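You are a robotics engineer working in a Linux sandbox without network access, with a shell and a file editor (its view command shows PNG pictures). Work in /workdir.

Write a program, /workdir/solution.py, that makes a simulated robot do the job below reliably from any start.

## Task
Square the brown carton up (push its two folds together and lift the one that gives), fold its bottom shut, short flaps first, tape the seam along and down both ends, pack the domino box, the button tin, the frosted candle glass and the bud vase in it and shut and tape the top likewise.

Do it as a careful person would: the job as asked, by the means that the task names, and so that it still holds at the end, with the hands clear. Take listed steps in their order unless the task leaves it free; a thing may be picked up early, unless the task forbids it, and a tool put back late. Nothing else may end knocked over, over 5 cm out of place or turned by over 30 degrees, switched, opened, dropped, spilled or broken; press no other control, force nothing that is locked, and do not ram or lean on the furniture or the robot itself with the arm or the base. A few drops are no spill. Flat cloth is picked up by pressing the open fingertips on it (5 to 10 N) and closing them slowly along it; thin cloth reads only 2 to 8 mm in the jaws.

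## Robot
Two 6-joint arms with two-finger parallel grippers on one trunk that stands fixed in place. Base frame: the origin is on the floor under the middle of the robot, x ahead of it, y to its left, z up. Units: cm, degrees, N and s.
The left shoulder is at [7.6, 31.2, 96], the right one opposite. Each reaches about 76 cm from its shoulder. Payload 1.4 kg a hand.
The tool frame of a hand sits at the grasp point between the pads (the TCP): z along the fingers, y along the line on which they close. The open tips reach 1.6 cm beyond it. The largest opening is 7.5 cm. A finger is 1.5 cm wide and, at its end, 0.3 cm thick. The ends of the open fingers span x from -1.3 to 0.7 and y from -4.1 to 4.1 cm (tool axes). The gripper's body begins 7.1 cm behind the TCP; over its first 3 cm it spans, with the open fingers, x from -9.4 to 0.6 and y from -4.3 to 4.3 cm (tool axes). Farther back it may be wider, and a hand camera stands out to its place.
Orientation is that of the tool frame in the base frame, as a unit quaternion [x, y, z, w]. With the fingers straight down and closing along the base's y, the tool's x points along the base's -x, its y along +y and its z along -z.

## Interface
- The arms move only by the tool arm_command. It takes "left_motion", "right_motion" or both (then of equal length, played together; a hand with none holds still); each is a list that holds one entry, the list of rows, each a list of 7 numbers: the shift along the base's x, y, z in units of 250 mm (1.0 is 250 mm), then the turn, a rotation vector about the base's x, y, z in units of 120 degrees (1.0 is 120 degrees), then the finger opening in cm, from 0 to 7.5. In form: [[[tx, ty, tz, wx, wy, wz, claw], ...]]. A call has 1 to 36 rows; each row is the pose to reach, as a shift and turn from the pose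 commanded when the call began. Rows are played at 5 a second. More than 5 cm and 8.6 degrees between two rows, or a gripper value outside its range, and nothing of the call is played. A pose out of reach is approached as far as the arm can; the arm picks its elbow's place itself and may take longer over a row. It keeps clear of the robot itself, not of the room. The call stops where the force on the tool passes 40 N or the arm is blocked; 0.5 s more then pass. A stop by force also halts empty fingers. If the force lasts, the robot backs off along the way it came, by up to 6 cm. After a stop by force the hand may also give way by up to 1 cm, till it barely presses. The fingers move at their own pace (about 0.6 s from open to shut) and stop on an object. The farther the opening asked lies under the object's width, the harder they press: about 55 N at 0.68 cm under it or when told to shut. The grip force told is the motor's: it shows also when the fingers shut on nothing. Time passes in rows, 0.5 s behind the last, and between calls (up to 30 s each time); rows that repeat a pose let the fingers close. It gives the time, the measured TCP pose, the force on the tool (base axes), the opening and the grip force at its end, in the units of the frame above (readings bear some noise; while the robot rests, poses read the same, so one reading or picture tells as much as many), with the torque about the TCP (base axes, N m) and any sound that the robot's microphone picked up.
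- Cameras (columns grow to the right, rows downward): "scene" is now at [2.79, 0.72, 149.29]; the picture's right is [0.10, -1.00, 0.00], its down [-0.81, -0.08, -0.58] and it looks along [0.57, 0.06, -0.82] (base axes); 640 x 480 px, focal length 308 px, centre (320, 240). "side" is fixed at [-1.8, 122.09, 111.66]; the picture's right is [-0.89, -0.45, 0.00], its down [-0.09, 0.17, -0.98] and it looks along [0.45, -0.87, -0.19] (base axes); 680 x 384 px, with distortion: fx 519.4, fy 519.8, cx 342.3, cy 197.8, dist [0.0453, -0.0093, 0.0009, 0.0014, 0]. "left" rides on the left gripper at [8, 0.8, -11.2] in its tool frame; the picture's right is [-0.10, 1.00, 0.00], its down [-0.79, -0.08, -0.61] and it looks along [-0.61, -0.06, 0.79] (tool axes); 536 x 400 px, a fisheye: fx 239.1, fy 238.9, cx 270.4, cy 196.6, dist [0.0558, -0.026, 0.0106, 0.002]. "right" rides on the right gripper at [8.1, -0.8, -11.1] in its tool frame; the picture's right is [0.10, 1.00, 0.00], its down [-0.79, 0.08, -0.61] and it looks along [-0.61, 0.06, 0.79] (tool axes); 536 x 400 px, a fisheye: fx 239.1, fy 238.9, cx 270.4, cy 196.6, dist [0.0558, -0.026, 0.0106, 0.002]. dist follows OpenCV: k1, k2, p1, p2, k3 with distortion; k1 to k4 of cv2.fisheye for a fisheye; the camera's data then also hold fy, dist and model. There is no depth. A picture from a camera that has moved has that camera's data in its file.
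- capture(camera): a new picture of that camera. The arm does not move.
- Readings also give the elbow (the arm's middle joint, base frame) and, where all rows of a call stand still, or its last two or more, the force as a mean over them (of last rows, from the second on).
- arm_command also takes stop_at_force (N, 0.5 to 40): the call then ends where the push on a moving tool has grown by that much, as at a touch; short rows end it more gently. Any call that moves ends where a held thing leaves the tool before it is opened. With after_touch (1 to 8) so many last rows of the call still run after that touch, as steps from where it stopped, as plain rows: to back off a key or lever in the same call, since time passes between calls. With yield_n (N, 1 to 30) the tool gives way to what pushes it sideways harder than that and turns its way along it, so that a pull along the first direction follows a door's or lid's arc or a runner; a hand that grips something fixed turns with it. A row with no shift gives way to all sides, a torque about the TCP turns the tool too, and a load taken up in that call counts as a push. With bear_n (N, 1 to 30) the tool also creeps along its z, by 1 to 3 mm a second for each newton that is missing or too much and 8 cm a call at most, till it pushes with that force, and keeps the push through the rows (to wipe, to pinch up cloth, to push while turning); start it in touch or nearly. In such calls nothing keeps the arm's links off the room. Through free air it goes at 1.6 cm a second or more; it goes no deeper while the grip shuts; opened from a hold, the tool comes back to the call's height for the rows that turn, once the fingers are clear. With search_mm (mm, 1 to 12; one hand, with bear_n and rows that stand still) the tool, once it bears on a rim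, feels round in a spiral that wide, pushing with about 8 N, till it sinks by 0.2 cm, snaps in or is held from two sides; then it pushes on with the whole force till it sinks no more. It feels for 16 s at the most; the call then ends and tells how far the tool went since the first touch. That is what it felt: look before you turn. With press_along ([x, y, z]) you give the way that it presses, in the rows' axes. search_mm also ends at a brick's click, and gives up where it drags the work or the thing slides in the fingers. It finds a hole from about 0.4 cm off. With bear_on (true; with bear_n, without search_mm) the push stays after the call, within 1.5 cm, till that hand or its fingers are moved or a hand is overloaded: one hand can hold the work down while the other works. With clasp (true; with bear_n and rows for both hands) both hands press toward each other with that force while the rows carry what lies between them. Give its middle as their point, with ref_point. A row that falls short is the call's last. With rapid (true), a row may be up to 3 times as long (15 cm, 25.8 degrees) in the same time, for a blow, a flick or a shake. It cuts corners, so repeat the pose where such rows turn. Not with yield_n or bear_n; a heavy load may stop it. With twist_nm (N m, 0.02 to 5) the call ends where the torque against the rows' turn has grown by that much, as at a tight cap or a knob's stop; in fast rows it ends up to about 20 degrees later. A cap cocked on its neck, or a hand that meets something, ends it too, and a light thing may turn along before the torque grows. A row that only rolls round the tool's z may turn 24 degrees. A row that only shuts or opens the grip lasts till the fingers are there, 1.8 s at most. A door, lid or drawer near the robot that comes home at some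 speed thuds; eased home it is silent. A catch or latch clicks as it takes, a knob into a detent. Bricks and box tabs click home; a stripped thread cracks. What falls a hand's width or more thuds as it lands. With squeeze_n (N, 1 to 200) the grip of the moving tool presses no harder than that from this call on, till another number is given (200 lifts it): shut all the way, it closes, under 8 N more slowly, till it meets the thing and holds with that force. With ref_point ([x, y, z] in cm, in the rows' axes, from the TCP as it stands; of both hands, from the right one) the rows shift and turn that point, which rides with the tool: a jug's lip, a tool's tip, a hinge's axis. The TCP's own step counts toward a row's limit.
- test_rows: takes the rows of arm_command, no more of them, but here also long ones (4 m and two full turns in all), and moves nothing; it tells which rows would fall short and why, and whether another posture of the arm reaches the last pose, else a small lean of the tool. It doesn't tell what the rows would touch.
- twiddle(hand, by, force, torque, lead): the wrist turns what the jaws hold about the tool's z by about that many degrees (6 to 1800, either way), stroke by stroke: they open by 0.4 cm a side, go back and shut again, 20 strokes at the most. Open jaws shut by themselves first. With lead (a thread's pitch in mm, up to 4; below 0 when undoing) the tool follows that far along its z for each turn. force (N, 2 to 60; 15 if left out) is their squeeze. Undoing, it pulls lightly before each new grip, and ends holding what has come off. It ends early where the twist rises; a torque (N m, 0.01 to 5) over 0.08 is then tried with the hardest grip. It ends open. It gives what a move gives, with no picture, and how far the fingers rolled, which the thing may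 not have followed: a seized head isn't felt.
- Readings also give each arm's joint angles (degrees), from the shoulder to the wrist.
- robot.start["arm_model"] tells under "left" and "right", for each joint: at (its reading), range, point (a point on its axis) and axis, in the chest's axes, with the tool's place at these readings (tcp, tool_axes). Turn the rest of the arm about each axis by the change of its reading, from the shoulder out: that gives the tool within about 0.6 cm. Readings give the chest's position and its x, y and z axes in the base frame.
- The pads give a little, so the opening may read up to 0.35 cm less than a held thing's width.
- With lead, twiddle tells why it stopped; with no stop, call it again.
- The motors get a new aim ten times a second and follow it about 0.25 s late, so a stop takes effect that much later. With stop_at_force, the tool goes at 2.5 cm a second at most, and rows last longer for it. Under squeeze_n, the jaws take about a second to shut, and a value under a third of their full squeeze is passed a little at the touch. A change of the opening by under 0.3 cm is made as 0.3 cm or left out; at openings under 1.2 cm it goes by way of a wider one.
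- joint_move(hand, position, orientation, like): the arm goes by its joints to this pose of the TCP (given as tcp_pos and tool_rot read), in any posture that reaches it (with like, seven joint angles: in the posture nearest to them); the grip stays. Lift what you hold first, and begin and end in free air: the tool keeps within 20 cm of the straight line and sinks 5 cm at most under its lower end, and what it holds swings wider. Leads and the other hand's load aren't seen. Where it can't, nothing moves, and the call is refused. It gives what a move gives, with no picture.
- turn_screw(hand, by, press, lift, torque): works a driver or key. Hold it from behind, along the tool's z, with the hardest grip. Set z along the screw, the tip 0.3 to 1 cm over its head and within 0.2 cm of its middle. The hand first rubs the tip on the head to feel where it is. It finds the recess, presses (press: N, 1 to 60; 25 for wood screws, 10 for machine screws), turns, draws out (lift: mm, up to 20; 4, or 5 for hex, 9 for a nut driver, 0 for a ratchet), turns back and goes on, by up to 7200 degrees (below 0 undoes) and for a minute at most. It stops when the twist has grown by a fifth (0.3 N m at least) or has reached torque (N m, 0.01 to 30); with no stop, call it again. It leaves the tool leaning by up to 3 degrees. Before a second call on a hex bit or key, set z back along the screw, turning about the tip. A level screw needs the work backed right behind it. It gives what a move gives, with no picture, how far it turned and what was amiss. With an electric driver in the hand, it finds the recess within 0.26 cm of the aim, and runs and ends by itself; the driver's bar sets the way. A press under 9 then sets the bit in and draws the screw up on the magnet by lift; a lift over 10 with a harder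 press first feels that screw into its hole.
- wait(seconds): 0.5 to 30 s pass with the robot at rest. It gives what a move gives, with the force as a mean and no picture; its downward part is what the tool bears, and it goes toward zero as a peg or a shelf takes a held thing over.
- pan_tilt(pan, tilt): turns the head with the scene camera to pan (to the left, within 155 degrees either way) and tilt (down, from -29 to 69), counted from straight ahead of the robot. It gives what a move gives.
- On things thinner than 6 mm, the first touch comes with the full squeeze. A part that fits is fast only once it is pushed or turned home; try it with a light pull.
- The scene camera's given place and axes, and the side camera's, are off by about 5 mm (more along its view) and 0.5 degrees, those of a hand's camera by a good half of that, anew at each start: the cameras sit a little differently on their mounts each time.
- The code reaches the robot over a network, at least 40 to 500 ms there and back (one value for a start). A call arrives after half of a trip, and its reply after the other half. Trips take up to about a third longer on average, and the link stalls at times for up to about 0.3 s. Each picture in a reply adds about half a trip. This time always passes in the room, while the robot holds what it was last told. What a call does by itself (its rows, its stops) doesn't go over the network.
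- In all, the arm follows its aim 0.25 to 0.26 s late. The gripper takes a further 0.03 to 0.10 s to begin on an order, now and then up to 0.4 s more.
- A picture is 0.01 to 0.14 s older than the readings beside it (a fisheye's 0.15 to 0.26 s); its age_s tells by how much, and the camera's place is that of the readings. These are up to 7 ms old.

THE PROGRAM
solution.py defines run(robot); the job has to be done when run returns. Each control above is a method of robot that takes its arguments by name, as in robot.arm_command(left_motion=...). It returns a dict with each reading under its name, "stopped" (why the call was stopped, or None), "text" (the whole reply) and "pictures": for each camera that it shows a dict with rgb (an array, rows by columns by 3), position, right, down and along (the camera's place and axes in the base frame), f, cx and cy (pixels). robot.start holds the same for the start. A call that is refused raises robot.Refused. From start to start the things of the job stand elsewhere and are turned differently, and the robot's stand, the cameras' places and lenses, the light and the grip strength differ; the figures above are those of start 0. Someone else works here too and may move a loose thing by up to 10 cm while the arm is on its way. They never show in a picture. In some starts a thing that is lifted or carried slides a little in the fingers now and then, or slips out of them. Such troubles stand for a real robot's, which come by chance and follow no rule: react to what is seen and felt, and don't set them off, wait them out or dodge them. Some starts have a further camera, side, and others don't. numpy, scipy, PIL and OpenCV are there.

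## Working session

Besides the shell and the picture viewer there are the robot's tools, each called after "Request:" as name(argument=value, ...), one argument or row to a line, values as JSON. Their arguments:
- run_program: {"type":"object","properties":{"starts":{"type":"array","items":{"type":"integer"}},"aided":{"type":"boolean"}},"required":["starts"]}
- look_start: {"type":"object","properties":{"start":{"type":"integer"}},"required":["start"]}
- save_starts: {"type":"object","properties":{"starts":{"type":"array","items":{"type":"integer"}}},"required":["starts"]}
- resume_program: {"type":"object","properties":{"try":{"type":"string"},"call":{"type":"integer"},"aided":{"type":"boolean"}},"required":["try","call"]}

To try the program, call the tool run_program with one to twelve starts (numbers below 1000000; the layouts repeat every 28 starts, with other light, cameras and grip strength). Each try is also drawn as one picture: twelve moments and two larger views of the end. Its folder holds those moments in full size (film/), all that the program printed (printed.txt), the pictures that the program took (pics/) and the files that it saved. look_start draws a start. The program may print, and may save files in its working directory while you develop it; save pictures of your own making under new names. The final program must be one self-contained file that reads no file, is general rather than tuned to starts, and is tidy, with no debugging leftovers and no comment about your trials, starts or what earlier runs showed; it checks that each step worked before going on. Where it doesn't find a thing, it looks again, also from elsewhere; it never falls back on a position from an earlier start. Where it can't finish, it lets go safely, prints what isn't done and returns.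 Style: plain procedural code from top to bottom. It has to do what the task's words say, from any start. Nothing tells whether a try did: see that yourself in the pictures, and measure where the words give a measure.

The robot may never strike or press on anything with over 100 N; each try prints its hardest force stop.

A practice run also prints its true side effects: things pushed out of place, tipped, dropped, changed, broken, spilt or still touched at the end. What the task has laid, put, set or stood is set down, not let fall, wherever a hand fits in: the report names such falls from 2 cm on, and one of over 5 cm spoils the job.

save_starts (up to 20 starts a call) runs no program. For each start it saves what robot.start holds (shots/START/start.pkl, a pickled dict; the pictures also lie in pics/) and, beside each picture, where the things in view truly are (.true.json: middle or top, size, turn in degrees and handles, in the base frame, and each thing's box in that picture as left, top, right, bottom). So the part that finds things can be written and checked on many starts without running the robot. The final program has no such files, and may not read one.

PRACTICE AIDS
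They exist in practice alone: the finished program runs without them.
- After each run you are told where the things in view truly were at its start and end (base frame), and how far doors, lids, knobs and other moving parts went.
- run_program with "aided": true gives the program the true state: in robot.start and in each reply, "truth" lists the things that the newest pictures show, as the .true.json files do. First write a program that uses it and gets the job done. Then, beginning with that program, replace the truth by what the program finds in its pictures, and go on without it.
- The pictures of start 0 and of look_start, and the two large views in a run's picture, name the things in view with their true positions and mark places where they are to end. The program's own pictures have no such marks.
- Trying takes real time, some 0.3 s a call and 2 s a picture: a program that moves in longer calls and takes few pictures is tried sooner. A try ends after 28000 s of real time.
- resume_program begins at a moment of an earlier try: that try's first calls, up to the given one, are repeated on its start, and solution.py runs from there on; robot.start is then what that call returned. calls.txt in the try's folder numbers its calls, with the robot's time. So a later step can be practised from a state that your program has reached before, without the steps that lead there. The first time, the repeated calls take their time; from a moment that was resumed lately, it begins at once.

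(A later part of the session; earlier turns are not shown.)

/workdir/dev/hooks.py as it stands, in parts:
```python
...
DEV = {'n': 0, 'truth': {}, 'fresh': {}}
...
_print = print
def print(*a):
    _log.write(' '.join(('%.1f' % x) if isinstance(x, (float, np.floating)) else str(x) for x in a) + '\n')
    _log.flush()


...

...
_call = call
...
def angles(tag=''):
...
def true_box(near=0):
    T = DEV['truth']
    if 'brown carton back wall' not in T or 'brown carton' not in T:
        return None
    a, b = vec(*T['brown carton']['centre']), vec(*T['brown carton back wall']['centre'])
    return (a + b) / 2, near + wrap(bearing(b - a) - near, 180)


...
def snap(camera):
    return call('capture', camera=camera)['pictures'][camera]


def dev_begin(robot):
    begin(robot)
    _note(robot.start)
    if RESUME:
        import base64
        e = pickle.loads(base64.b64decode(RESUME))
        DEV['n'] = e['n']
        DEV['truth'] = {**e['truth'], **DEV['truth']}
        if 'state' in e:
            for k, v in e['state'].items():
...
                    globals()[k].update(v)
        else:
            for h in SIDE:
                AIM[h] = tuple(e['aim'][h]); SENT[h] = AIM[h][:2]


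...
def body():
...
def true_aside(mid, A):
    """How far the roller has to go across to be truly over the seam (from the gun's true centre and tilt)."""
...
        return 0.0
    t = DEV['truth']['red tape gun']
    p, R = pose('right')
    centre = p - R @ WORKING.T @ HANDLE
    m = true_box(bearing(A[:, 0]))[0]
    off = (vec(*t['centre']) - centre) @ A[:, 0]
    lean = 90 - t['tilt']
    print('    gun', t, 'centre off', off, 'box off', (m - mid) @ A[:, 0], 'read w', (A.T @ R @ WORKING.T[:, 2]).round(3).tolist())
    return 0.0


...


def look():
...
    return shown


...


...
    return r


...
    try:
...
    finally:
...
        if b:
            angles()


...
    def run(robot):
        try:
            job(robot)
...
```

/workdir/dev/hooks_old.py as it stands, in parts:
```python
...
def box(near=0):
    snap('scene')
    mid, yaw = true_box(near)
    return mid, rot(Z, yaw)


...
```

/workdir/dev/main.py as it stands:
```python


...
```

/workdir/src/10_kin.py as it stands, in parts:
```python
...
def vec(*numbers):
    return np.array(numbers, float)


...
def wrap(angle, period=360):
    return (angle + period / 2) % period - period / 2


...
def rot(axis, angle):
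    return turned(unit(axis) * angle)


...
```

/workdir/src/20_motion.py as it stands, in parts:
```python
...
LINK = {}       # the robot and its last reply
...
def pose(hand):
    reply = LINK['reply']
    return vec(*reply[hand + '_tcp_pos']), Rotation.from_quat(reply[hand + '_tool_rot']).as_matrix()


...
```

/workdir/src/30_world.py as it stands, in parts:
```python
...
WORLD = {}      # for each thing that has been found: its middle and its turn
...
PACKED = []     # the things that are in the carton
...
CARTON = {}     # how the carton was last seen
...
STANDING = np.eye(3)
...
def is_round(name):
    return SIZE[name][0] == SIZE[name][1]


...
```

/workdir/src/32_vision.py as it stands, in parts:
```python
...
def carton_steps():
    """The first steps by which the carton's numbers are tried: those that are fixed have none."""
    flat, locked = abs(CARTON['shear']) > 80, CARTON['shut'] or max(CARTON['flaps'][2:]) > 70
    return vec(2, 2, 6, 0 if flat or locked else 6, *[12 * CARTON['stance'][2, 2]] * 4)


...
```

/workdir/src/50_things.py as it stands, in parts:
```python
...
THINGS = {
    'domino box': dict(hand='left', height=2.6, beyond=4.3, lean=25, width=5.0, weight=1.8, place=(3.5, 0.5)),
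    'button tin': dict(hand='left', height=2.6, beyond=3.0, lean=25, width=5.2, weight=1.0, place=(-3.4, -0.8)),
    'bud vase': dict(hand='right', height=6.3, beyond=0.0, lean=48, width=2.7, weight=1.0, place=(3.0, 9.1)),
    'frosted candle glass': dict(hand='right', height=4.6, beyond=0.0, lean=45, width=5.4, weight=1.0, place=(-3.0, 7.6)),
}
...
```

```bash
cd /workdir && cat src/50_things.py src/60_job.py
```

```text
# ---------------------------------------------------------------- the things to pack

# For each: the hand that packs it; its grip for that (height, way beyond its middle, lean); its place in the carton.
THINGS = {
    'domino box': dict(hand='left', height=2.6, beyond=4.3, lean=25, width=5.0, weight=1.8, place=(3.5, 0.5)),
    'button tin': dict(hand='left', height=2.6, beyond=3.0, lean=25, width=5.2, weight=1.0, place=(-3.4, -0.8)),
    'bud vase': dict(hand='right', height=6.3, beyond=0.0, lean=48, width=2.7, weight=1.0, place=(3.0, 9.1)),
    'frosted candle glass': dict(hand='right', height=4.6, beyond=0.0, lean=45, width=5.4, weight=1.0, place=(-3.0, 7.6)),
}
CARRY = 101.0
TRIED = {}      # where each thing lay when a hand last went for it


def footprint(name):
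    """Balls that cover a thing's foot."""
    (middle, axes, half) = block_of(name)
    return np.array([(*(middle + f * (half[0] - half[1] + 0.6) * axes[:, 0])[:2], TABLE, half[1]) for f in (-1, 0, 1)])


def grasp_pose(name, place, hold):
    """The hand's pose for a hold (way round, lean, way beyond the middle, skew, slant) of a thing at a place."""
    (middle, turn), (way, lean, beyond, skew, slant) = place, hold
    along = rot(Z, turn + way) @ X
    p = vec(*middle[:2], TABLE + THINGS[name]['height'] + abs(slant) / 35) + beyond * along
    return p, rot(along, slant) @ leaning(rot(Z, skew) @ along, lean)


def around(name, later=False):
    """The blocks that stand around a thing: now, or later when its turn to be packed has come."""
    gone = ['carton'] + list(THINGS)[:list(THINGS).index(name)] if later else []
    blocks = [block_of(other) for other in WORLD if other not in gone + [name]]
    return blocks + [(vec(*PLACES['packing'], TABLE), np.eye(3), vec(9, 12.5, 18))] * later


def ease(hand, p, R, blocks, width=7.5):
    """How much room, in cm, a pose leaves to the joints' ends and to everything around."""
    joints = min(room(hand, p, R), room(hand, p + 5 * Z, R) + 4) / 4
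    if joints < 0.5:
        return joints - 5
    fist = hand_balls(hand, p, R, width)
    balls = np.vstack([fist, arm_balls(hand, p, R)])
    gaps = [gap_to_block(balls, *block) for block in blocks]
    return min(2.5, joints, *gaps, (balls[:, 2] - balls[:, 3]).min() - TABLE + 1, gap_to_trunk(fist))


def best_holds(hand, name, place, holds, blocks):
    """The holds that will do, with their worth, the best first."""
    rated = [(ease(hand, *grasp_pose(name, place, hold), blocks), hold) for hold in holds]
    return sorted(((gap - abs(hold[1] - 35) / 100 - abs(hold[2]) / 20 - abs(hold[3]) / 15 - abs(hold[4]) / 8, hold)
                   for gap, hold in rated if gap > 1), reverse=True)


def packing_holds(name, later=False):
    thing = THINGS[name]
    turns = itertools.product(range(-90, 91, 10), [0]) if is_round(name) else itertools.product((0, 180), (0, -12, 12))
    holds = [(way, thing['lean'], thing['beyond'], skew, 0) for way, skew in turns]
    return best_holds(thing['hand'], name, WORLD[name], holds, around(name, later))


def any_holds(hand, name, place, blocks):
    end = SIZE[name][0] / 2 - 2
    if is_round(name):
        holds = itertools.product(range(-90, 91, 15), (20, 35, 45, 52, 60), [0], [0], [0])
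    else:
        holds = itertools.product((0, 180), (0, 15, 30, 42, 52), (0, -end, end), (0, -12, 12, -22, 22), (0, -14, 14))
    return best_holds(hand, name, place, holds, blocks)


def free_spots(name, zones):
    """Spots on the table that are clear of the zones and of all else, with their distance from the nearest."""
    blocks = zones + around(name)
    spots = []
    for x, y in itertools.product(np.arange(28, 70, 3.0), np.arange(-56, 57, 3.0)):
        ball = vec(x, y, TABLE + 0.5, SIZE[name][0] / 2)[None]
        gap = min(*(gap_to_block(ball, *block) for block in blocks), inside_table(ball[0]) - ball[0, 3] - 2)
        if gap > 2 and min(np.hypot(x - 6, y - 30), np.hypot(x - 6, y + 30)) < 63:
            spots.append((min(gap, 6), vec(x, y)))
    return spots


def plan_shift(name, zones, handy_only):
    """A hand, a hold and a new place for a thing; if may be, one where it can be taken for packing."""
    thing, plans = THINGS[name], []
    spots, now, later = free_spots(name, zones), around(name), around(name, True)
    for hand in SIDE:
        holds = any_holds(hand, name, WORLD[name], now)
        for (worth, hold), (gap, spot) in itertools.product(holds[:1] + holds[1:9:3], spots):
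            outward = bearing(spot - vec(6, 30 * SIDE[thing['hand']]))
            for swivel in (0, -25, 25):
                place = (spot, outward + swivel - hold[0])
                there = ease(hand, *grasp_pose(name, place, (*hold[:3], 0, 0)), now)
                if there > 1.2:
                    handy = ease(thing['hand'], *grasp_pose(name, place, (hold[0], thing['lean'], thing['beyond'], 0, 0)), later)
                    far = np.linalg.norm(spot - WORLD[name][0][:2])
                    use = min(handy, 2) if handy > 1.5 else -np.linalg.norm(spot - vec(6, 30 * SIDE[thing['hand']])) / 3
                    if handy > 1.5 or not handy_only:
                        plans.append((worth + there + use + gap / 3 - far / 40 - abs(swivel) / 100, hand, hold, place))
    return max(plans, key=lambda plan: plan[0])[1:] if plans else None


def hover(hand, p, R, width):
    """A pose at carrying height over p, drawn in toward the shoulder as far as the arm's reach asks."""
    p = vec(*p[:2], CARRY)
    inward = unit(vec(6, 30 * SIDE[hand], CARRY) - p)
    for _ in range(20):
        if joints_for(hand, p, R)[0][2] > 40:
            break
        p = p + inward
    return p, reachable(hand, p, R), width


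def rise(hand, width):
    """Lifts the hand straight up, and on to carrying height."""
    p, R, _ = AIM[hand]
    move(**{hand: (p + 3 * Z, R, width)}, speed=8)
    move(**{hand: [(p + 9 * Z, reachable(hand, p + 9 * Z, R), width), hover(hand, p, R, width)]}, speed=15)


def seen_aside(hand, name):
    """How far the hand's camera sees a thing to the side of its place; None if it is not there."""
    pic = picture(hand)
    claim(pic, placed(shape_of('leaflet'), *WORLD['leaflet'][0], WORLD['leaflet'][1]))
    shows, (middle, turn) = fit_thing(pic, name, WORLD[name], reach=5)
    across = unit(pose(hand)[1][:2, 1])
    off = middle - WORLD[name][0][:2]
    print('hand sees', name, shows * 10, off, turn - WORLD[name][1])
    if shows > 0.25 and abs(off @ across) < 2 and np.linalg.norm(off) < 3.5 and abs(turn - WORLD[name][1]) < 15:
        return vec(*across, 0) * (off @ across)
    return None


def take(hand, name, hold, sure):
    """Takes hold of a thing and lifts it. Gives its width in the fingers, or None where it was not to be had."""
    thing = THINGS[name]
    p, R = grasp_pose(name, WORLD[name], hold)
    over = SIZE[name][2] - thing['height'] + 3
    move(**{hand: swing(hand, hover(hand, p, R, 7.5)) + [(p + (over + 2) * Z, R, 7.5), (p + over * Z, R, 7.5)]})
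    settle(hand)
    aside = seen_aside(hand, name)
    if aside is not None or sure:
        p = p if aside is None else p + 0.6 * aside
        move(**{hand: [(p + (over - 1) * Z, R, 7.5), (p, R, 7.5)]}, speed=6)
        width = grip(hand, 0, 30)
        print('width', width); tell(name)
        if abs(width + 0.15 - thing['width']) < 0.7:
            LOAD[hand] = (thing['weight'], R.T @ (vec(*WORLD[name][0][:2], p[2]) - p))
            rise(hand, 0)
            return width
        grip(hand, 7.5)
    rise(hand, 7.5)
    rest(hand)
    return None


def set_down(hand, name, place, hold):
    p, R = grasp_pose(name, place, (*hold[:3], 0, 0))
    move(**{hand: swing(hand, hover(hand, p, R, 0)) + [(p + 9 * Z, reachable(hand, p + 9 * Z, R), 0), (p + 3 * Z, R, 0)]}, speed=15)
    LOAD[hand] = EMPTY
    move(**{hand: (p - 0.2 * Z, R, 0)}, speed=4)
    grip(hand, 7.5)
    rise(hand, 7.5)
    WORLD[name] = (place[0], 0 if is_round(name) else place[1])


def shift(name, zones, handy_only=False):
    """Puts a thing where it is out of the zones and handy. Tells whether there was a way to take hold of it."""
    plan = plan_shift(name, zones, handy_only)
    print('plan', name, plan)
    if plan:
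        hand, hold, place = plan
        if take(hand, name, hold, is_still(name)):
            set_down(hand, name, place, hold)
            rest(hand)
    return bool(plan)


def is_still(name):
    """Tells whether a thing lies where it lay when a hand last went for it."""
    before, TRIED[name] = TRIED.get(name), WORLD[name][0][:2]
    return before is not None and np.linalg.norm(before - TRIED[name]) < 1


def plan_draw(name):
    """A hand, its axes and a way along which a flat thing can be drawn to where it can be gripped."""
    (middle, turn), blocks, plans = WORLD[name], around(name), []
    top = vec(*middle[:2], TABLE + SIZE[name][2])
    for heading in range(75, 286, 15):
        for far in range(2, 25, 2):
            way = far * rot(Z, heading) @ X
            if min(gap_to_block(footprint(name) + vec(*way, 0), *block) for block in blocks) < 0.9:
                break
            holds = [any_holds(hand, name, (top + way, turn), blocks)[:1] for hand in SIDE] if far % 4 == 0 else []
            plans += [(worth - far / 8, way) for found in holds for worth, _ in found]
    for _, way in sorted(plans, key=lambda plan: -plan[0]):
        poses = []
        for hand, lean, roll in itertools.product(SIDE, (35, 45, 55), (-90, 0, 90)):
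            R = leaning(unit(top - vec(6, 30 * SIDE[hand], top[2])), lean) @ rot(Z, roll)
            poses.append((min(ease(hand, top + f * way - 1.5 * R[:, 2], R, blocks, 0) for f in (0, 0.5, 1)) - lean / 200, hand, R))
        gap, hand, R = max(poses, key=lambda one: one[0])
        if gap > 1:
            return hand, R, way
    return None


def draw_nearer(name):
    """Presses on a flat thing that cannot be gripped where it lies, and slides it over the table."""
    plan = None if is_round(name) else plan_draw(name)
    print('draw', name, plan)
    if plan:
        hand, R, way = plan
        top = vec(*WORLD[name][0][:2], TABLE + SIZE[name][2])

        def on(f, up, down=0.0):
            return tips_at(hand, top + f * way + up * Z, R, 0, down * (0.4 * unit(way) * (f > 0) - Z))
        move(**{hand: swing(hand, hover(hand, *on(0, 0))) + [on(0, 7), on(0, 2)]})
        move(**{hand: on(0, 0, 4)}, speed=3)
        move(**{hand: [on(0.1, 0, 4), on(1, 0, 4)]}, speed=5)
        move(**{hand: on(1, 1)}, speed=8)
        rise(hand, 0)
        rest(hand)
        WORLD[name] = (top + way, WORLD[name][1])
    return bool(plan)


def free_up(name, zones):
    """For a thing that no hand can grip: moves off its nearest neighbour, or else slides it to a better place."""
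    middle = WORLD[name][0][:2]
    if any(any_holds(hand, name, WORLD[name], around(name)) for hand in SIDE):
        return False
    near = (vec(*middle, TABLE) - 3 * X, np.eye(3), vec(14, 14, 5))
    apart = sorted((np.linalg.norm(WORLD[other][0][:2] - middle), other) for other in THINGS if other in WORLD and other != name)
    return any(shift(other, zones + [near]) for far, other in apart if far < 13) or draw_nearer(name)


def prepare(name, zones):
    """While the carton is still flat: puts a thing where it can be taken for packing, as far as that can be done."""
    for _ in range(4):
        if packing_holds(name, later=True) or not (shift(name, zones, handy_only=True) or free_up(name, zones)):
            return
        look_for(name)


def put_in(name, mid, A, width):
    thing = THINGS[name]
    hand, (across, along) = thing['hand'], thing['place']
    ahead = -SIDE[hand] * A[:, 1]
    slant = rot(A[:, 1], -np.sign(across) * 12)
    R = slant @ leaning(ahead, thing['lean'])
    p = vec(*mid[:2], TABLE + 0.75 + thing['height'] + 0.4) + A @ vec(across - np.sign(across) * 0.3, along, 0) + thing['beyond'] * ahead
    entry = p + ahead * (6.2 - (p - mid) @ ahead) - 0.5 * across * A[:, 0]
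    top = vec(*entry[:2], TABLE + 19.5 + thing['height'])
    move(**{hand: swing(hand, (top + 2 * Z, R, 0)) + [(top, R, 0)]}, speed=15)
    settle(hand)
    snap(hand); snap('scene'); angles(); tell(name)
    move(**{hand: [(vec(*entry[:2], TABLE + 13 + thing['height']), R, 0), (entry + 6 * Z, R, 0), (p + 4 * Z, R, 0)]}, speed=8)
    angles(); tell(name)
    LOAD[hand] = EMPTY
    move(**{hand: (p - 0.5 * Z, R, 0)}, speed=4)
    angles(); tell(name)
    grip(hand, width + 0.9)
    snap(hand); angles(); tell(name)
    move(**{hand: [(p + 3.5 * slant[:, 2], R, width + 0.9), (entry + 7 * Z, R, width + 0.9), (top, R, width + 0.9)]}, speed=8)
    del WORLD[name]
    PACKED.append(name)
    snap('scene'); angles(); tell(name)


def pack(name):
    hand = THINGS[name]['hand']
    for _ in range(7):
        mid, A = see_carton()
        look_for(name)
        holds = packing_holds(name)
        print('pack hold', holds[:1])
        if not holds:
            if not (shift(name, []) or free_up(name, [])):
                break
            continue
        width = take(hand, name, holds[0][1], is_still(name))
        if width:
            put_in(name, mid, A, width)
            rest(hand)
            return
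    raise Trouble('no way to take hold of the ' + name)


# ---------------------------------------------------------------- the job

def choose_places():
    """Places for the work on the carton: within both arms' reach, on the table, and clear of the shakers."""
    (ahead, beside), flat, nearest = WORLD['tall shaker'][0][:2], CARTON['mid'], EDGES['near']
    folding = vec(max(42.0, nearest + 9.5), min(-3.5, beside - 21))
    PLACES.update(flat=vec(np.clip(flat[0], max(43.5, nearest + 11.5), np.clip(nearest + 28, 45, 48)),
                           np.clip(flat[1], beside - 37, beside - 35), TABLE), folding=folding, packing=vec(max(43.0, folding[0]), folding[1]))
    for end, least, across in (('bottom', 46.0, min(0.0, beside - np.interp(ahead, (33, 39), (30.5, 20)))), ('top', nearest + 13, min(2.0, beside - 20))):
        PLACES[end] = (vec(max(least, 6 + np.sqrt(49 ** 2 - (across + 30) ** 2)), across), 76 + across)


def work_zones():
    """Blocks on the table that the carton and the hands are going to sweep."""
    start, turn, goal = vec(*CARTON['mid'][:2], TABLE), CARTON['turn'], PLACES['flat']
    zones = [(start + f * (goal - start), rot(Z, (1 - f) * turn), vec(12.6, 18.7, 5)) for f in np.arange(1, 7) / 6]
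    return zones + [(goal + 3.5 * X, np.eye(3), vec(8, 29, 5)), (vec(45.5, PLACES['folding'][1] + 1, TABLE), np.eye(3), vec(13, 15, 5))]


def park_gun():
    """Lays the tape gun aside, turned so that it can be taken in the working grip."""
    butt = gun_grasp(WORLD['tape gun'], BUTT, DOWN)[0] + vec(1, -13, 0)
    turn = bearing(butt - vec(6, -30, 0)) + 78
    lift_gun(BUTT, DOWN)
    lay_gun((butt - rot(Z, turn) @ BUTT, turn), BUTT, DOWN)
    rest('right')


def make_room():
    zones = work_zones()
    for _ in range(7):
        look()
        in_the_way = [name for name in THINGS if min(gap_to_block(footprint(name), *zone) for zone in zones) < 1]
        if not in_the_way:
            return
        if not any(shift(name, zones) for name in in_the_way) and not free_up(in_the_way[0], zones):
            break
    raise Trouble('there is no room for the carton')


def place_flat():
    goal = PLACES['flat']
    for _ in range(6):
        mid, _ = see_carton()
        off, turn = goal[:2] - mid[:2], wrap(CARTON['turn'])
        if -2.5 < off[0] < 1.5 and abs(off[1]) < 1.5 and abs(turn) < 6:
            return
        part = min(1.0, 38 / max(abs(turn), 1))
        to = vec(*(mid[:2] + part * off), TABLE)
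        drag(vec(*mid[:2], TABLE), to, -part * turn)
        rest('left', 'right')
        CARTON.update(mid=to, turn=turn * (1 - part))
    raise Trouble('the flat carton would not slide into place')


def open_carton():
    for widths in ((0.4, 1.3), (0.4, 1.55), (0.4, 1.0), (0.0, 1.3), (0.7, 1.3)):
        place_flat()
        mid, A = CARTON['mid'], rot(Z, CARTON['turn'])
        gave = square_up(vec(*mid[:2], TABLE), A, widths)
        rest('left', 'right')
        if gave:
            CARTON.update(mid=mid - 1.5 * A[:, 1], shear=-13.0)
            return
    raise Trouble('the carton would not open')


def shut_bottom():
    """Stands the carton bottom up and folds its flaps, the short ones first."""
    mid, A = see_carton()
    stand_up(mid + A @ (7.67 * LYING @ rot(Z, CARTON['shear']) @ X - 5.1 * X), A, PLACES['folding'])
    mid = vec(*PLACES['folding'], TABLE + 12.6)
    fold_first(mid)
    grip('right', 4)
    move(right=[shifted('right', vec(0, -5, 6))], speed=12)
    rest('left', 'right')
    mid, A = see_carton(stance=STANDING, mid=mid, turn=0.0, shear=0.0, flaps=[0, 0, 60, 0])
    fold('right', mid, A, -Y, 30)
    crease_down(mid, A, True)
    rest('left', 'right')
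    CARTON.update(flaps=[0, 0, 87, 87])
    fold_long_flaps(('right', 'left'))


def shut_top():
    mid, A = see_carton()
    fold('left', mid, A, Y)
    fold('right', mid, A, -Y, 30)
    crease_down(mid, A, False)
    rest('left', 'right')
    catch_short(*see_carton(flaps=[0, 0, 55, 86]))
    rest('left', 'right')
    CARTON.update(flaps=[28, 0, 86, 86])
    fold_long_flaps(('left', 'right'))


def fold_long_flaps(hands):
    mid, A = see_carton()
    to, turn = PLACES['top' if CARTON['shut'] else 'bottom']
    turn_carton(mid, A, vec(*to, mid[2]), rot(Z, turn))
    rest('left')
    CARTON.update(mid=to, turn=turn)
    for hand in hands:
        fold(hand, *see_carton(), SIDE[hand] * X)
        rest('left', 'right')
        CARTON['flaps'][hand == 'right'] = 49


def tape_up():
    mid, A = see_carton()
    look()
    lift_gun(HANDLE, WORKING)
    tape(mid, A)
    move(right=swing('right', hover('right', *gun_grasp(WORLD['tape gun'], HANDLE, WORKING), 0)), speed=15, turn=35)
    lay_gun(WORLD['tape gun'], HANDLE, WORKING)
    rest('left', 'right')
    CARTON.update(flaps=[90, 90, 90, 90])


def turn_over():
    mid, A = see_carton()
    to = PLACES['folding'] + vec(2, 2.5)
    tip_over(mid, A, to)
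    rest('left', 'right')
    mid, A = see_carton(stance=ON_END, shut=True, mid=to + vec(0, 0), turn=CARTON['turn'] - 90, flaps=[0, 0, 0, 0])
    set_upright(mid + 11.17 * Z - 4.7 * A[:, 0], A, PLACES['packing'])
    rest('right')
    see_carton(stance=STANDING, mid=PLACES['packing'], turn=0.0)


def run(robot):
    dev_begin(robot)
    rest('left', 'right')
    call('pan_tilt', pan=0, tilt=55)
    look_for('carton', 'tape gun', 'tall shaker')
    choose_places(); print(PLACES)
    calibrate()
    look_for('carton', 'tape gun', *THINGS)
    home = WORLD['tape gun']
    park_gun(); mark('parked')
    make_room(); mark('room')
    place_flat()
    for name in THINGS:
        prepare(name, work_zones())
    mark('handy')
    open_carton(); mark('open')
    shut_bottom(); mark('bottom')
    tape_up(); mark('taped')
    turn_over(); mark('upright')
    for name in THINGS:
        pack(name); mark(name)
    shut_top(); mark('top')
    tape_up(); mark('taped')
    look()
    lift_gun(BUTT, DOWN)
    lay_gun(home, BUTT, DOWN)
    rest('right')
    see_carton(); mark('done')
```

```bash
cd /workdir && cat dev/hooks.py dev/main.py build.py ns.py ev.py py lg
```

```text
# ================================================================ development hooks (not in the final program)
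import json, pickle, traceback
np.set_printoptions(suppress=True, linewidth=250, precision=1)
DEV = {'n': 0, 'truth': {}, 'fresh': {}}
_log = open('log.txt', 'w')
_print = print


def print(*a):
    _log.write(' '.join(('%.1f' % x) if isinstance(x, (float, np.floating)) else str(x) for x in a) + '\n')
    _log.flush()


def _note(r):
    if r.get('truth') is not None:
        DEV['fresh'] = {t['name']: t for t in r['truth']}
        DEV['truth'].update(DEV['fresh'])


_STATE = ('AIM', 'SENT', 'HEADING', 'LAG', 'WORLD', 'LOAD', 'EDGES')
_call = call


def _keep():
    with open('rec.pkl', 'ab') as f:
        pickle.dump({'n': DEV['n'], 'aim': AIM, 'r': {k: v for k, v in LINK['reply'].items() if k != 'pictures'}, 'truth': DEV['truth'], 'fresh': list(DEV['fresh']),
                     'state': {k: globals()[k] for k in _STATE if k in globals()}}, f)


def call(name, **kw):
    r = _call(name, **kw)
    DEV['n'] += 1
    _note(r)
    if name == 'arm_command':
        s = '#%d t=%.0f' % (DEV['n'], r['time'])
        for h in SIDE:
            if h + '_motion' in kw:
                p, R = pose(h)
                s += ' | %s %s e%s r%s F%s g%.2f' % (h[0].upper(), p, p - AIM[h][0], rotvec(R @ AIM[h][1].T).round(0), felt(h).round(0), opening(h))
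        extra = [l[:150] for l in r['text'].split('\n') if not l.startswith(('left_', 'right_', 'time', 'chest', 'head', 'left joints', 'right joints', 'stop'))]
        print(s, (r['stopped'] or '')[:90], extra or '')
    else:
        print('#%d %s %s' % (DEV['n'], name, kw.get('camera', '')))
        _keep()
    return r


_move = move


def move(*a, **kw):
    try:
        return _move(*a, **kw)
    finally:
        _keep()


def mark(tag):
    print('MARK', tag, DEV['n'], 't=%.0f' % LINK['reply']['time'])
    _keep()


def angles(tag=''):
    T = DEV['fresh']
    f = lambda n: '%.0f' % T['brown carton ' + n]['now'] if 'brown carton ' + n in T else '-'
    w = [('%.1f' % (T[n]['now'] if 'back' not in n else 180 - T[n]['now'])) for n in T if 'wall' in n][:1]
    b = true_box()
    print('   ', tag, 'wall', *w, 'bot', *[f(s + ' bottom flap') for s in ('front', 'back', 'left', 'right')], 'top', *[f(s + ' top flap') for s in ('front', 'back', 'left', 'right')],
          *([b[0], b[1]] if b else []))


def true_box(near=0):
    T = DEV['truth']
    if 'brown carton back wall' not in T or 'brown carton' not in T:
        return None
    a, b = vec(*T['brown carton']['centre']), vec(*T['brown carton back wall']['centre'])
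    return (a + b) / 2, near + wrap(bearing(b - a) - near, 180)


def tell(*names):
    for n, t in sorted(DEV['truth'].items()):
        if any(k in n for k in names):
            print('   ', n, *[('%s=%s' % (k[0], t[k])) for k in ('centre', 'yaw', 'tilt', 'now') if k in t])


def snap(camera):
    return call('capture', camera=camera)['pictures'][camera]


def dev_begin(robot):
    begin(robot)
    _note(robot.start)
    if RESUME:
        import base64
        e = pickle.loads(base64.b64decode(RESUME))
        DEV['n'] = e['n']
        DEV['truth'] = {**e['truth'], **DEV['truth']}
        if 'state' in e:
            for k, v in e['state'].items():
                if k in globals():
                    globals()[k].update(v)
        else:
            for h in SIDE:
                AIM[h] = tuple(e['aim'][h]); SENT[h] = AIM[h][:2]


def wall(n):
    return vec(*DEV['truth']['brown carton' + n]['centre'])


def box(near=0):
    snap('scene')
    mid, yaw = true_box(near)
    return mid, rot(Z, yaw)


def body():
    T = DEV['truth']
    m = (wall('') + wall(' back wall')) / 2
    y = unit(wall(' back wall') - wall(''))
    fresh = [n for n in ('left', 'right') if 'brown carton %s wall' % n in DEV['fresh']]
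    x = unit(m - wall(' left wall')) if 'right' not in fresh else unit(wall(' right wall') - m)
    print('    body', m, 'long', x.round(2).tolist(), 'across', y.round(2).tolist())


def roll_log(step, at, trim, words):
    print('ROLL', np.round(step, 1), '->', at, 'trim', trim, [t[7:] for t in words.split('\n') if 'heard' in t] or '')


def true_gun():
    t = DEV['truth']['red tape gun']
    return vec(*t['centre']), t['yaw']


def true_aside(mid, A):
    """How far the roller has to go across to be truly over the seam (from the gun's true centre and tilt)."""
    t = DEV['truth']['red tape gun']
    p, R = pose('right')
    centre = p - R @ WORKING.T @ HANDLE
    m = true_box(bearing(A[:, 0]))[0]
    off = (vec(*t['centre']) - centre) @ A[:, 0]
    lean = 90 - t['tilt']
    print('    gun', t, 'centre off', off, 'box off', (m - mid) @ A[:, 0], 'read w', (A.T @ R @ WORKING.T[:, 2]).round(3).tolist())
    return 0.0


def look():
    snap('scene')
    T = DEV['truth']
    for n in list(THINGS) + ['tall shaker', 'short shaker', 'red tape gun']:
        if n in T and (n not in THINGS or 'carton' not in WORLD or n in WORLD):
            WORLD[n.replace('red ', '')] = (vec(*T[n]['centre']), 0 if n in THINGS and is_round(n) else T[n]['yaw'])
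    d, e = WORLD['tall shaker'][0][:2] - (31.5, 26)
    EDGES.update(near=18 + d, right=-62 + e, left=58 + e)
    WORLD['leaflet'] = (vec(63 + d + 8, -2 + e), 0)
def run(robot):
    dev_begin(robot)
    catch_short(*box())
    rest('right')
    mid, A = box(); mark('caught')
    turn_carton(mid, A, vec(44, 2, mid[2]), rot(Z, 78))
    mark('turned')
    mid, A = box(78)
    fold('left', *hinge(mid, A, X), backstop('right', *hinge(mid, A, -X)))
    mid, A = box(78)
    fold('right', *hinge(mid, A, -X), backstop('left', *hinge(mid, A, X)))
    rest('left', 'right')
    look(); mark('long 2')
    lift_gun(HANDLE, WORKING)
    mark('gun')
    tape(*box(78))
    mark('taped')
    move(right=swing('right', hover('right', *gun_grasp(WORLD['tape gun'], HANDLE, WORKING), 0)), speed=15, turn=35)
    lay_gun(WORLD['tape gun'], HANDLE, WORKING)
    look()
    lift_gun(BUTT, DOWN)
    lay_gun((vec(54.9, -40.8), 6), BUTT, DOWN)
    rest('left', 'right')
    box(); mark('done')
"""build.py main.py [run call]: solution.py = src + hooks + dev overrides + main; build.py final: src alone."""
import sys, glob, pickle, base64, os
src = ''.join(open(f).read() for f in sorted(glob.glob('/workdir/src/*.py')))
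if sys.argv[1] != 'final':
    res = None
    if len(sys.argv) > 2:
        d = [x for x in glob.glob('/workdir/runs/%s*' % sys.argv[2])][0]
        f = open(d + '/rec.pkl', 'rb'); hit = None
        while True:
            try: e = pickle.load(f)
            except EOFError: break
            if e['n'] == int(sys.argv[3]): hit = e
        assert hit, 'no such call'
        res = base64.b64encode(pickle.dumps({k: hit[k] for k in ('n', 'aim', 'truth', 'state') if k in hit})).decode()
    src += open('/workdir/dev/hooks.py').read() + '\nRESUME = %r\n' % res + ''.join(open(f).read() for f in os.environ.get('EXTRA', '').split()) + open(sys.argv[1]).read()
open('/workdir/solution.py', 'w').write(src)
compile(src, 'solution.py', 'exec')
"""offline namespace with the current src"""
import glob,json,pickle
exec(''.join(open(f).read() for f in sorted(glob.glob('/workdir/src/*.py'))))
from tl import load,pics,bgr,gam,pin,rec,truth,flat_of,mont
np.set_printoptions(suppress=True,linewidth=200,precision=2)
def rpose(r,h): return vec(*r[h+'_tcp_pos']),Rotation.from_quat(r[h+'_tool_rot']).as_matrix()
def gun_balls(p,R):
    pts=[(4.2+2.3*cos(a),0.9+2.3*sin(a),0,2.9) for a in range(0,360,45)]+[(u,-1.72,-0.7,1.8) for u in (-13.5,-11,-8,-5,-2)]
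    pts+=[(14.1,-5.1,w,1.3) for w in (-1.7,0,1.7)]+[(12.9,-2.6,w,0.8) for w in (-1.7,1.7)]+[(10,-3,w,1.5) for w in (-1.7,1.5)]
    b=np.array(pts); b[:,:3]=p+(b[:,:3]-HANDLE)@(R@WORKING.T).T
    return b
def balls(h,P): return np.vstack([hand_balls(h,*P[:2],P[2]),arm_balls(h,*P[:2])])
def bgap(a,b): return float((np.linalg.norm(a[:,None,:3]-b[None,:,:3],axis=2)-a[:,None,3]-b[None,:,3]).min())
import ns,re; from ns import *
def caps(run,cam='scene'):
    d=glob.glob(f'/workdir/runs/{run}*')[0]
    nums=[int(m.group(1)) for m in re.finditer(r'#(\d+) capture '+cam,open(d+'/log.txt').read())]
    fs=[f for f in pics(run,cam) if '/000_' not in f][-len(nums):] if nums else []
    R={}
    for e in rec(run): R.setdefault(e['n'],e)
    return [(n,f,R[n]) for n,f in zip(nums,fs)]
def draw(raw,p,best,size=300):
    P=carton_panels(best)[0]; q=project(p,P.reshape(-1,3)); c=(q.min(0)+q.max(0))/2; h=max(np.ptp(q,axis=0))/2+14; k=size/2/h
    a=cv2.warpAffine(gam(bgr(raw['rgb']),0.75),np.column_stack([np.eye(2),h-c])*k,(size,size),flags=cv2.INTER_CUBIC)
    m=P.mean(1); v=dict(p,tints=a,f=p['f']*k,cx=(p['cx']-c[0]+h)*k,cy=(p['cy']-c[1]+h)*k)
    lab=paint(v,P[np.argsort(m[:,2]-np.linalg.norm(m-p['position'],axis=1))])
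    a[:-1,:-1][(lab[1:,:-1]!=lab[:-1,:-1])|(lab[:-1,1:]!=lab[:-1,:-1])]=(255,0,0)
    return a
#!/bin/bash
cd /workdir; PYTHONPATH=$PYTHONPATH:/workdir exec python "$@"
#!/bin/bash
# lg RUN[_startS] [from-line-pattern] [width]: compact log
f=$(ls -d /workdir/runs/$1*/ | head -1)log.txt
sed -n "/${2:-.}/,\$p" $f | grep -v ' capture ' | sed -E 's/ +/ /g; s/\[ /[/g; s/\. / /g; s/\.\]/]/g; s/-0([] ])/0\1/g; s/ r\[[^]]*\]//g' | cut -c1-${3:-150}
```

```bash
cd /workdir && cp dev/hooks.py dev/hooks_old.py && python - <<'E'
s=open('dev/hooks.py').read()
s=s.replace("_STATE = ('AIM', 'SENT', 'HEADING', 'LAG', 'WORLD', 'LOAD', 'EDGES')","_STATE = ('AIM', 'SENT', 'HEADING', 'LAG', 'WORLD', 'LOAD', 'EDGES', 'CARTON', 'PLACES', 'PACKED', 'GREEN', 'OFFSET', 'SIZE', 'TRIED', 'HOME')")
s=s.replace("""                if k in globals():
                    globals()[k].update(v)
""","""                if k in ('PACKED', 'OFFSET'):
                    globals()[k][:] = v
                elif k in globals():
                    globals()[k].update(v)
""")
i=s.index("def look():")
s=s[:i]+'''_look = look


def look():
    shown = _look()
    T, out = DEV['fresh'], []
    for n in list(THINGS) + ['tall shaker', 'short shaker', 'tape gun']:
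        t = T.get(n) or T.get('red ' + n)
        if n not in PACKED:
            e = '?' if not t or n not in WORLD else '%s%s' % ((WORLD[n][0][:2] - vec(*t['centre'][:2])).round(1).tolist(), '' if is_round(n) else ' %.0f' % wrap(WORLD[n][1] - t['yaw'], 360 if 'gun' in n else 180))
            out.append('%s%s %s' % (n.split()[0 if 'shaker' in n else -1], '' if n in shown else ' UNSEEN', e))
    print('    look', '; '.join(out))
    return shown


_see_carton = see_carton
_fit_carton = fit_carton


def fit_carton(*a, **k):
    r = _fit_carton(*a, **k)
    DEV['shows'] = max(DEV.get('shows', 0), r[0])
    return r


def see_carton(**k):
    DEV['shows'] = 0
    try:
        return _see_carton(**k)
    finally:
        b = true_box() if DEV['fresh'] else None
        print('    see %.2f' % DEV['shows'], vec(*CARTON['mid']), 'turn', CARTON['turn'], 'shear', CARTON['shear'], 'flaps', np.round(CARTON['flaps']).tolist(),
              *(['ERR', CARTON['mid'][:2] - b[0][:2], wrap(CARTON['turn'] - b[1], 90)] if b else []))
        if b:
            angles()


def guarded(job):
    def run(robot):
        try:
            job(robot)
        except Exception:
            print(traceback.format_exc())
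            _print(traceback.format_exc()[-600:])
        finally:
            print('END', DEV['n'], 't=%.0f' % LINK['reply']['time'])
    return run
'''
s=s.replace('''def box(near=0):
    snap('scene')
    mid, yaw = true_box(near)
    return mid, rot(Z, yaw)


''','')
s=s.replace('''def angles(tag=''):
    T = DEV['fresh']
''','''def angles(tag=''):
    T = DEV['fresh']
    if not T:
        return
''')
s=s.replace('''def body():
    T = DEV['truth']
''','''def body():
    T = DEV['truth']
    if not all('brown carton' + n in T for n in ('', ' back wall', ' left wall', ' right wall')):
        return
''')
s=s.replace('''    t = DEV['truth']['red tape gun']
    p, R = pose('right')
''','''    if not DEV['truth']:
        return 0.0
    t = DEV['truth']['red tape gun']
    p, R = pose('right')
''')
open('dev/hooks.py','w').write(s)
open('dev/main.py','w').write("\n\nrun = guarded(run)\n")
s=open('src/32_vision.py').read()
s=s.replace("12 if CARTON['stance'] is STANDING else 0","12 * CARTON['stance'][2, 2]")
open('src/32_vision.py','w').write(s)
E
python build.py dev/main.py
```

```text
(no output)
```

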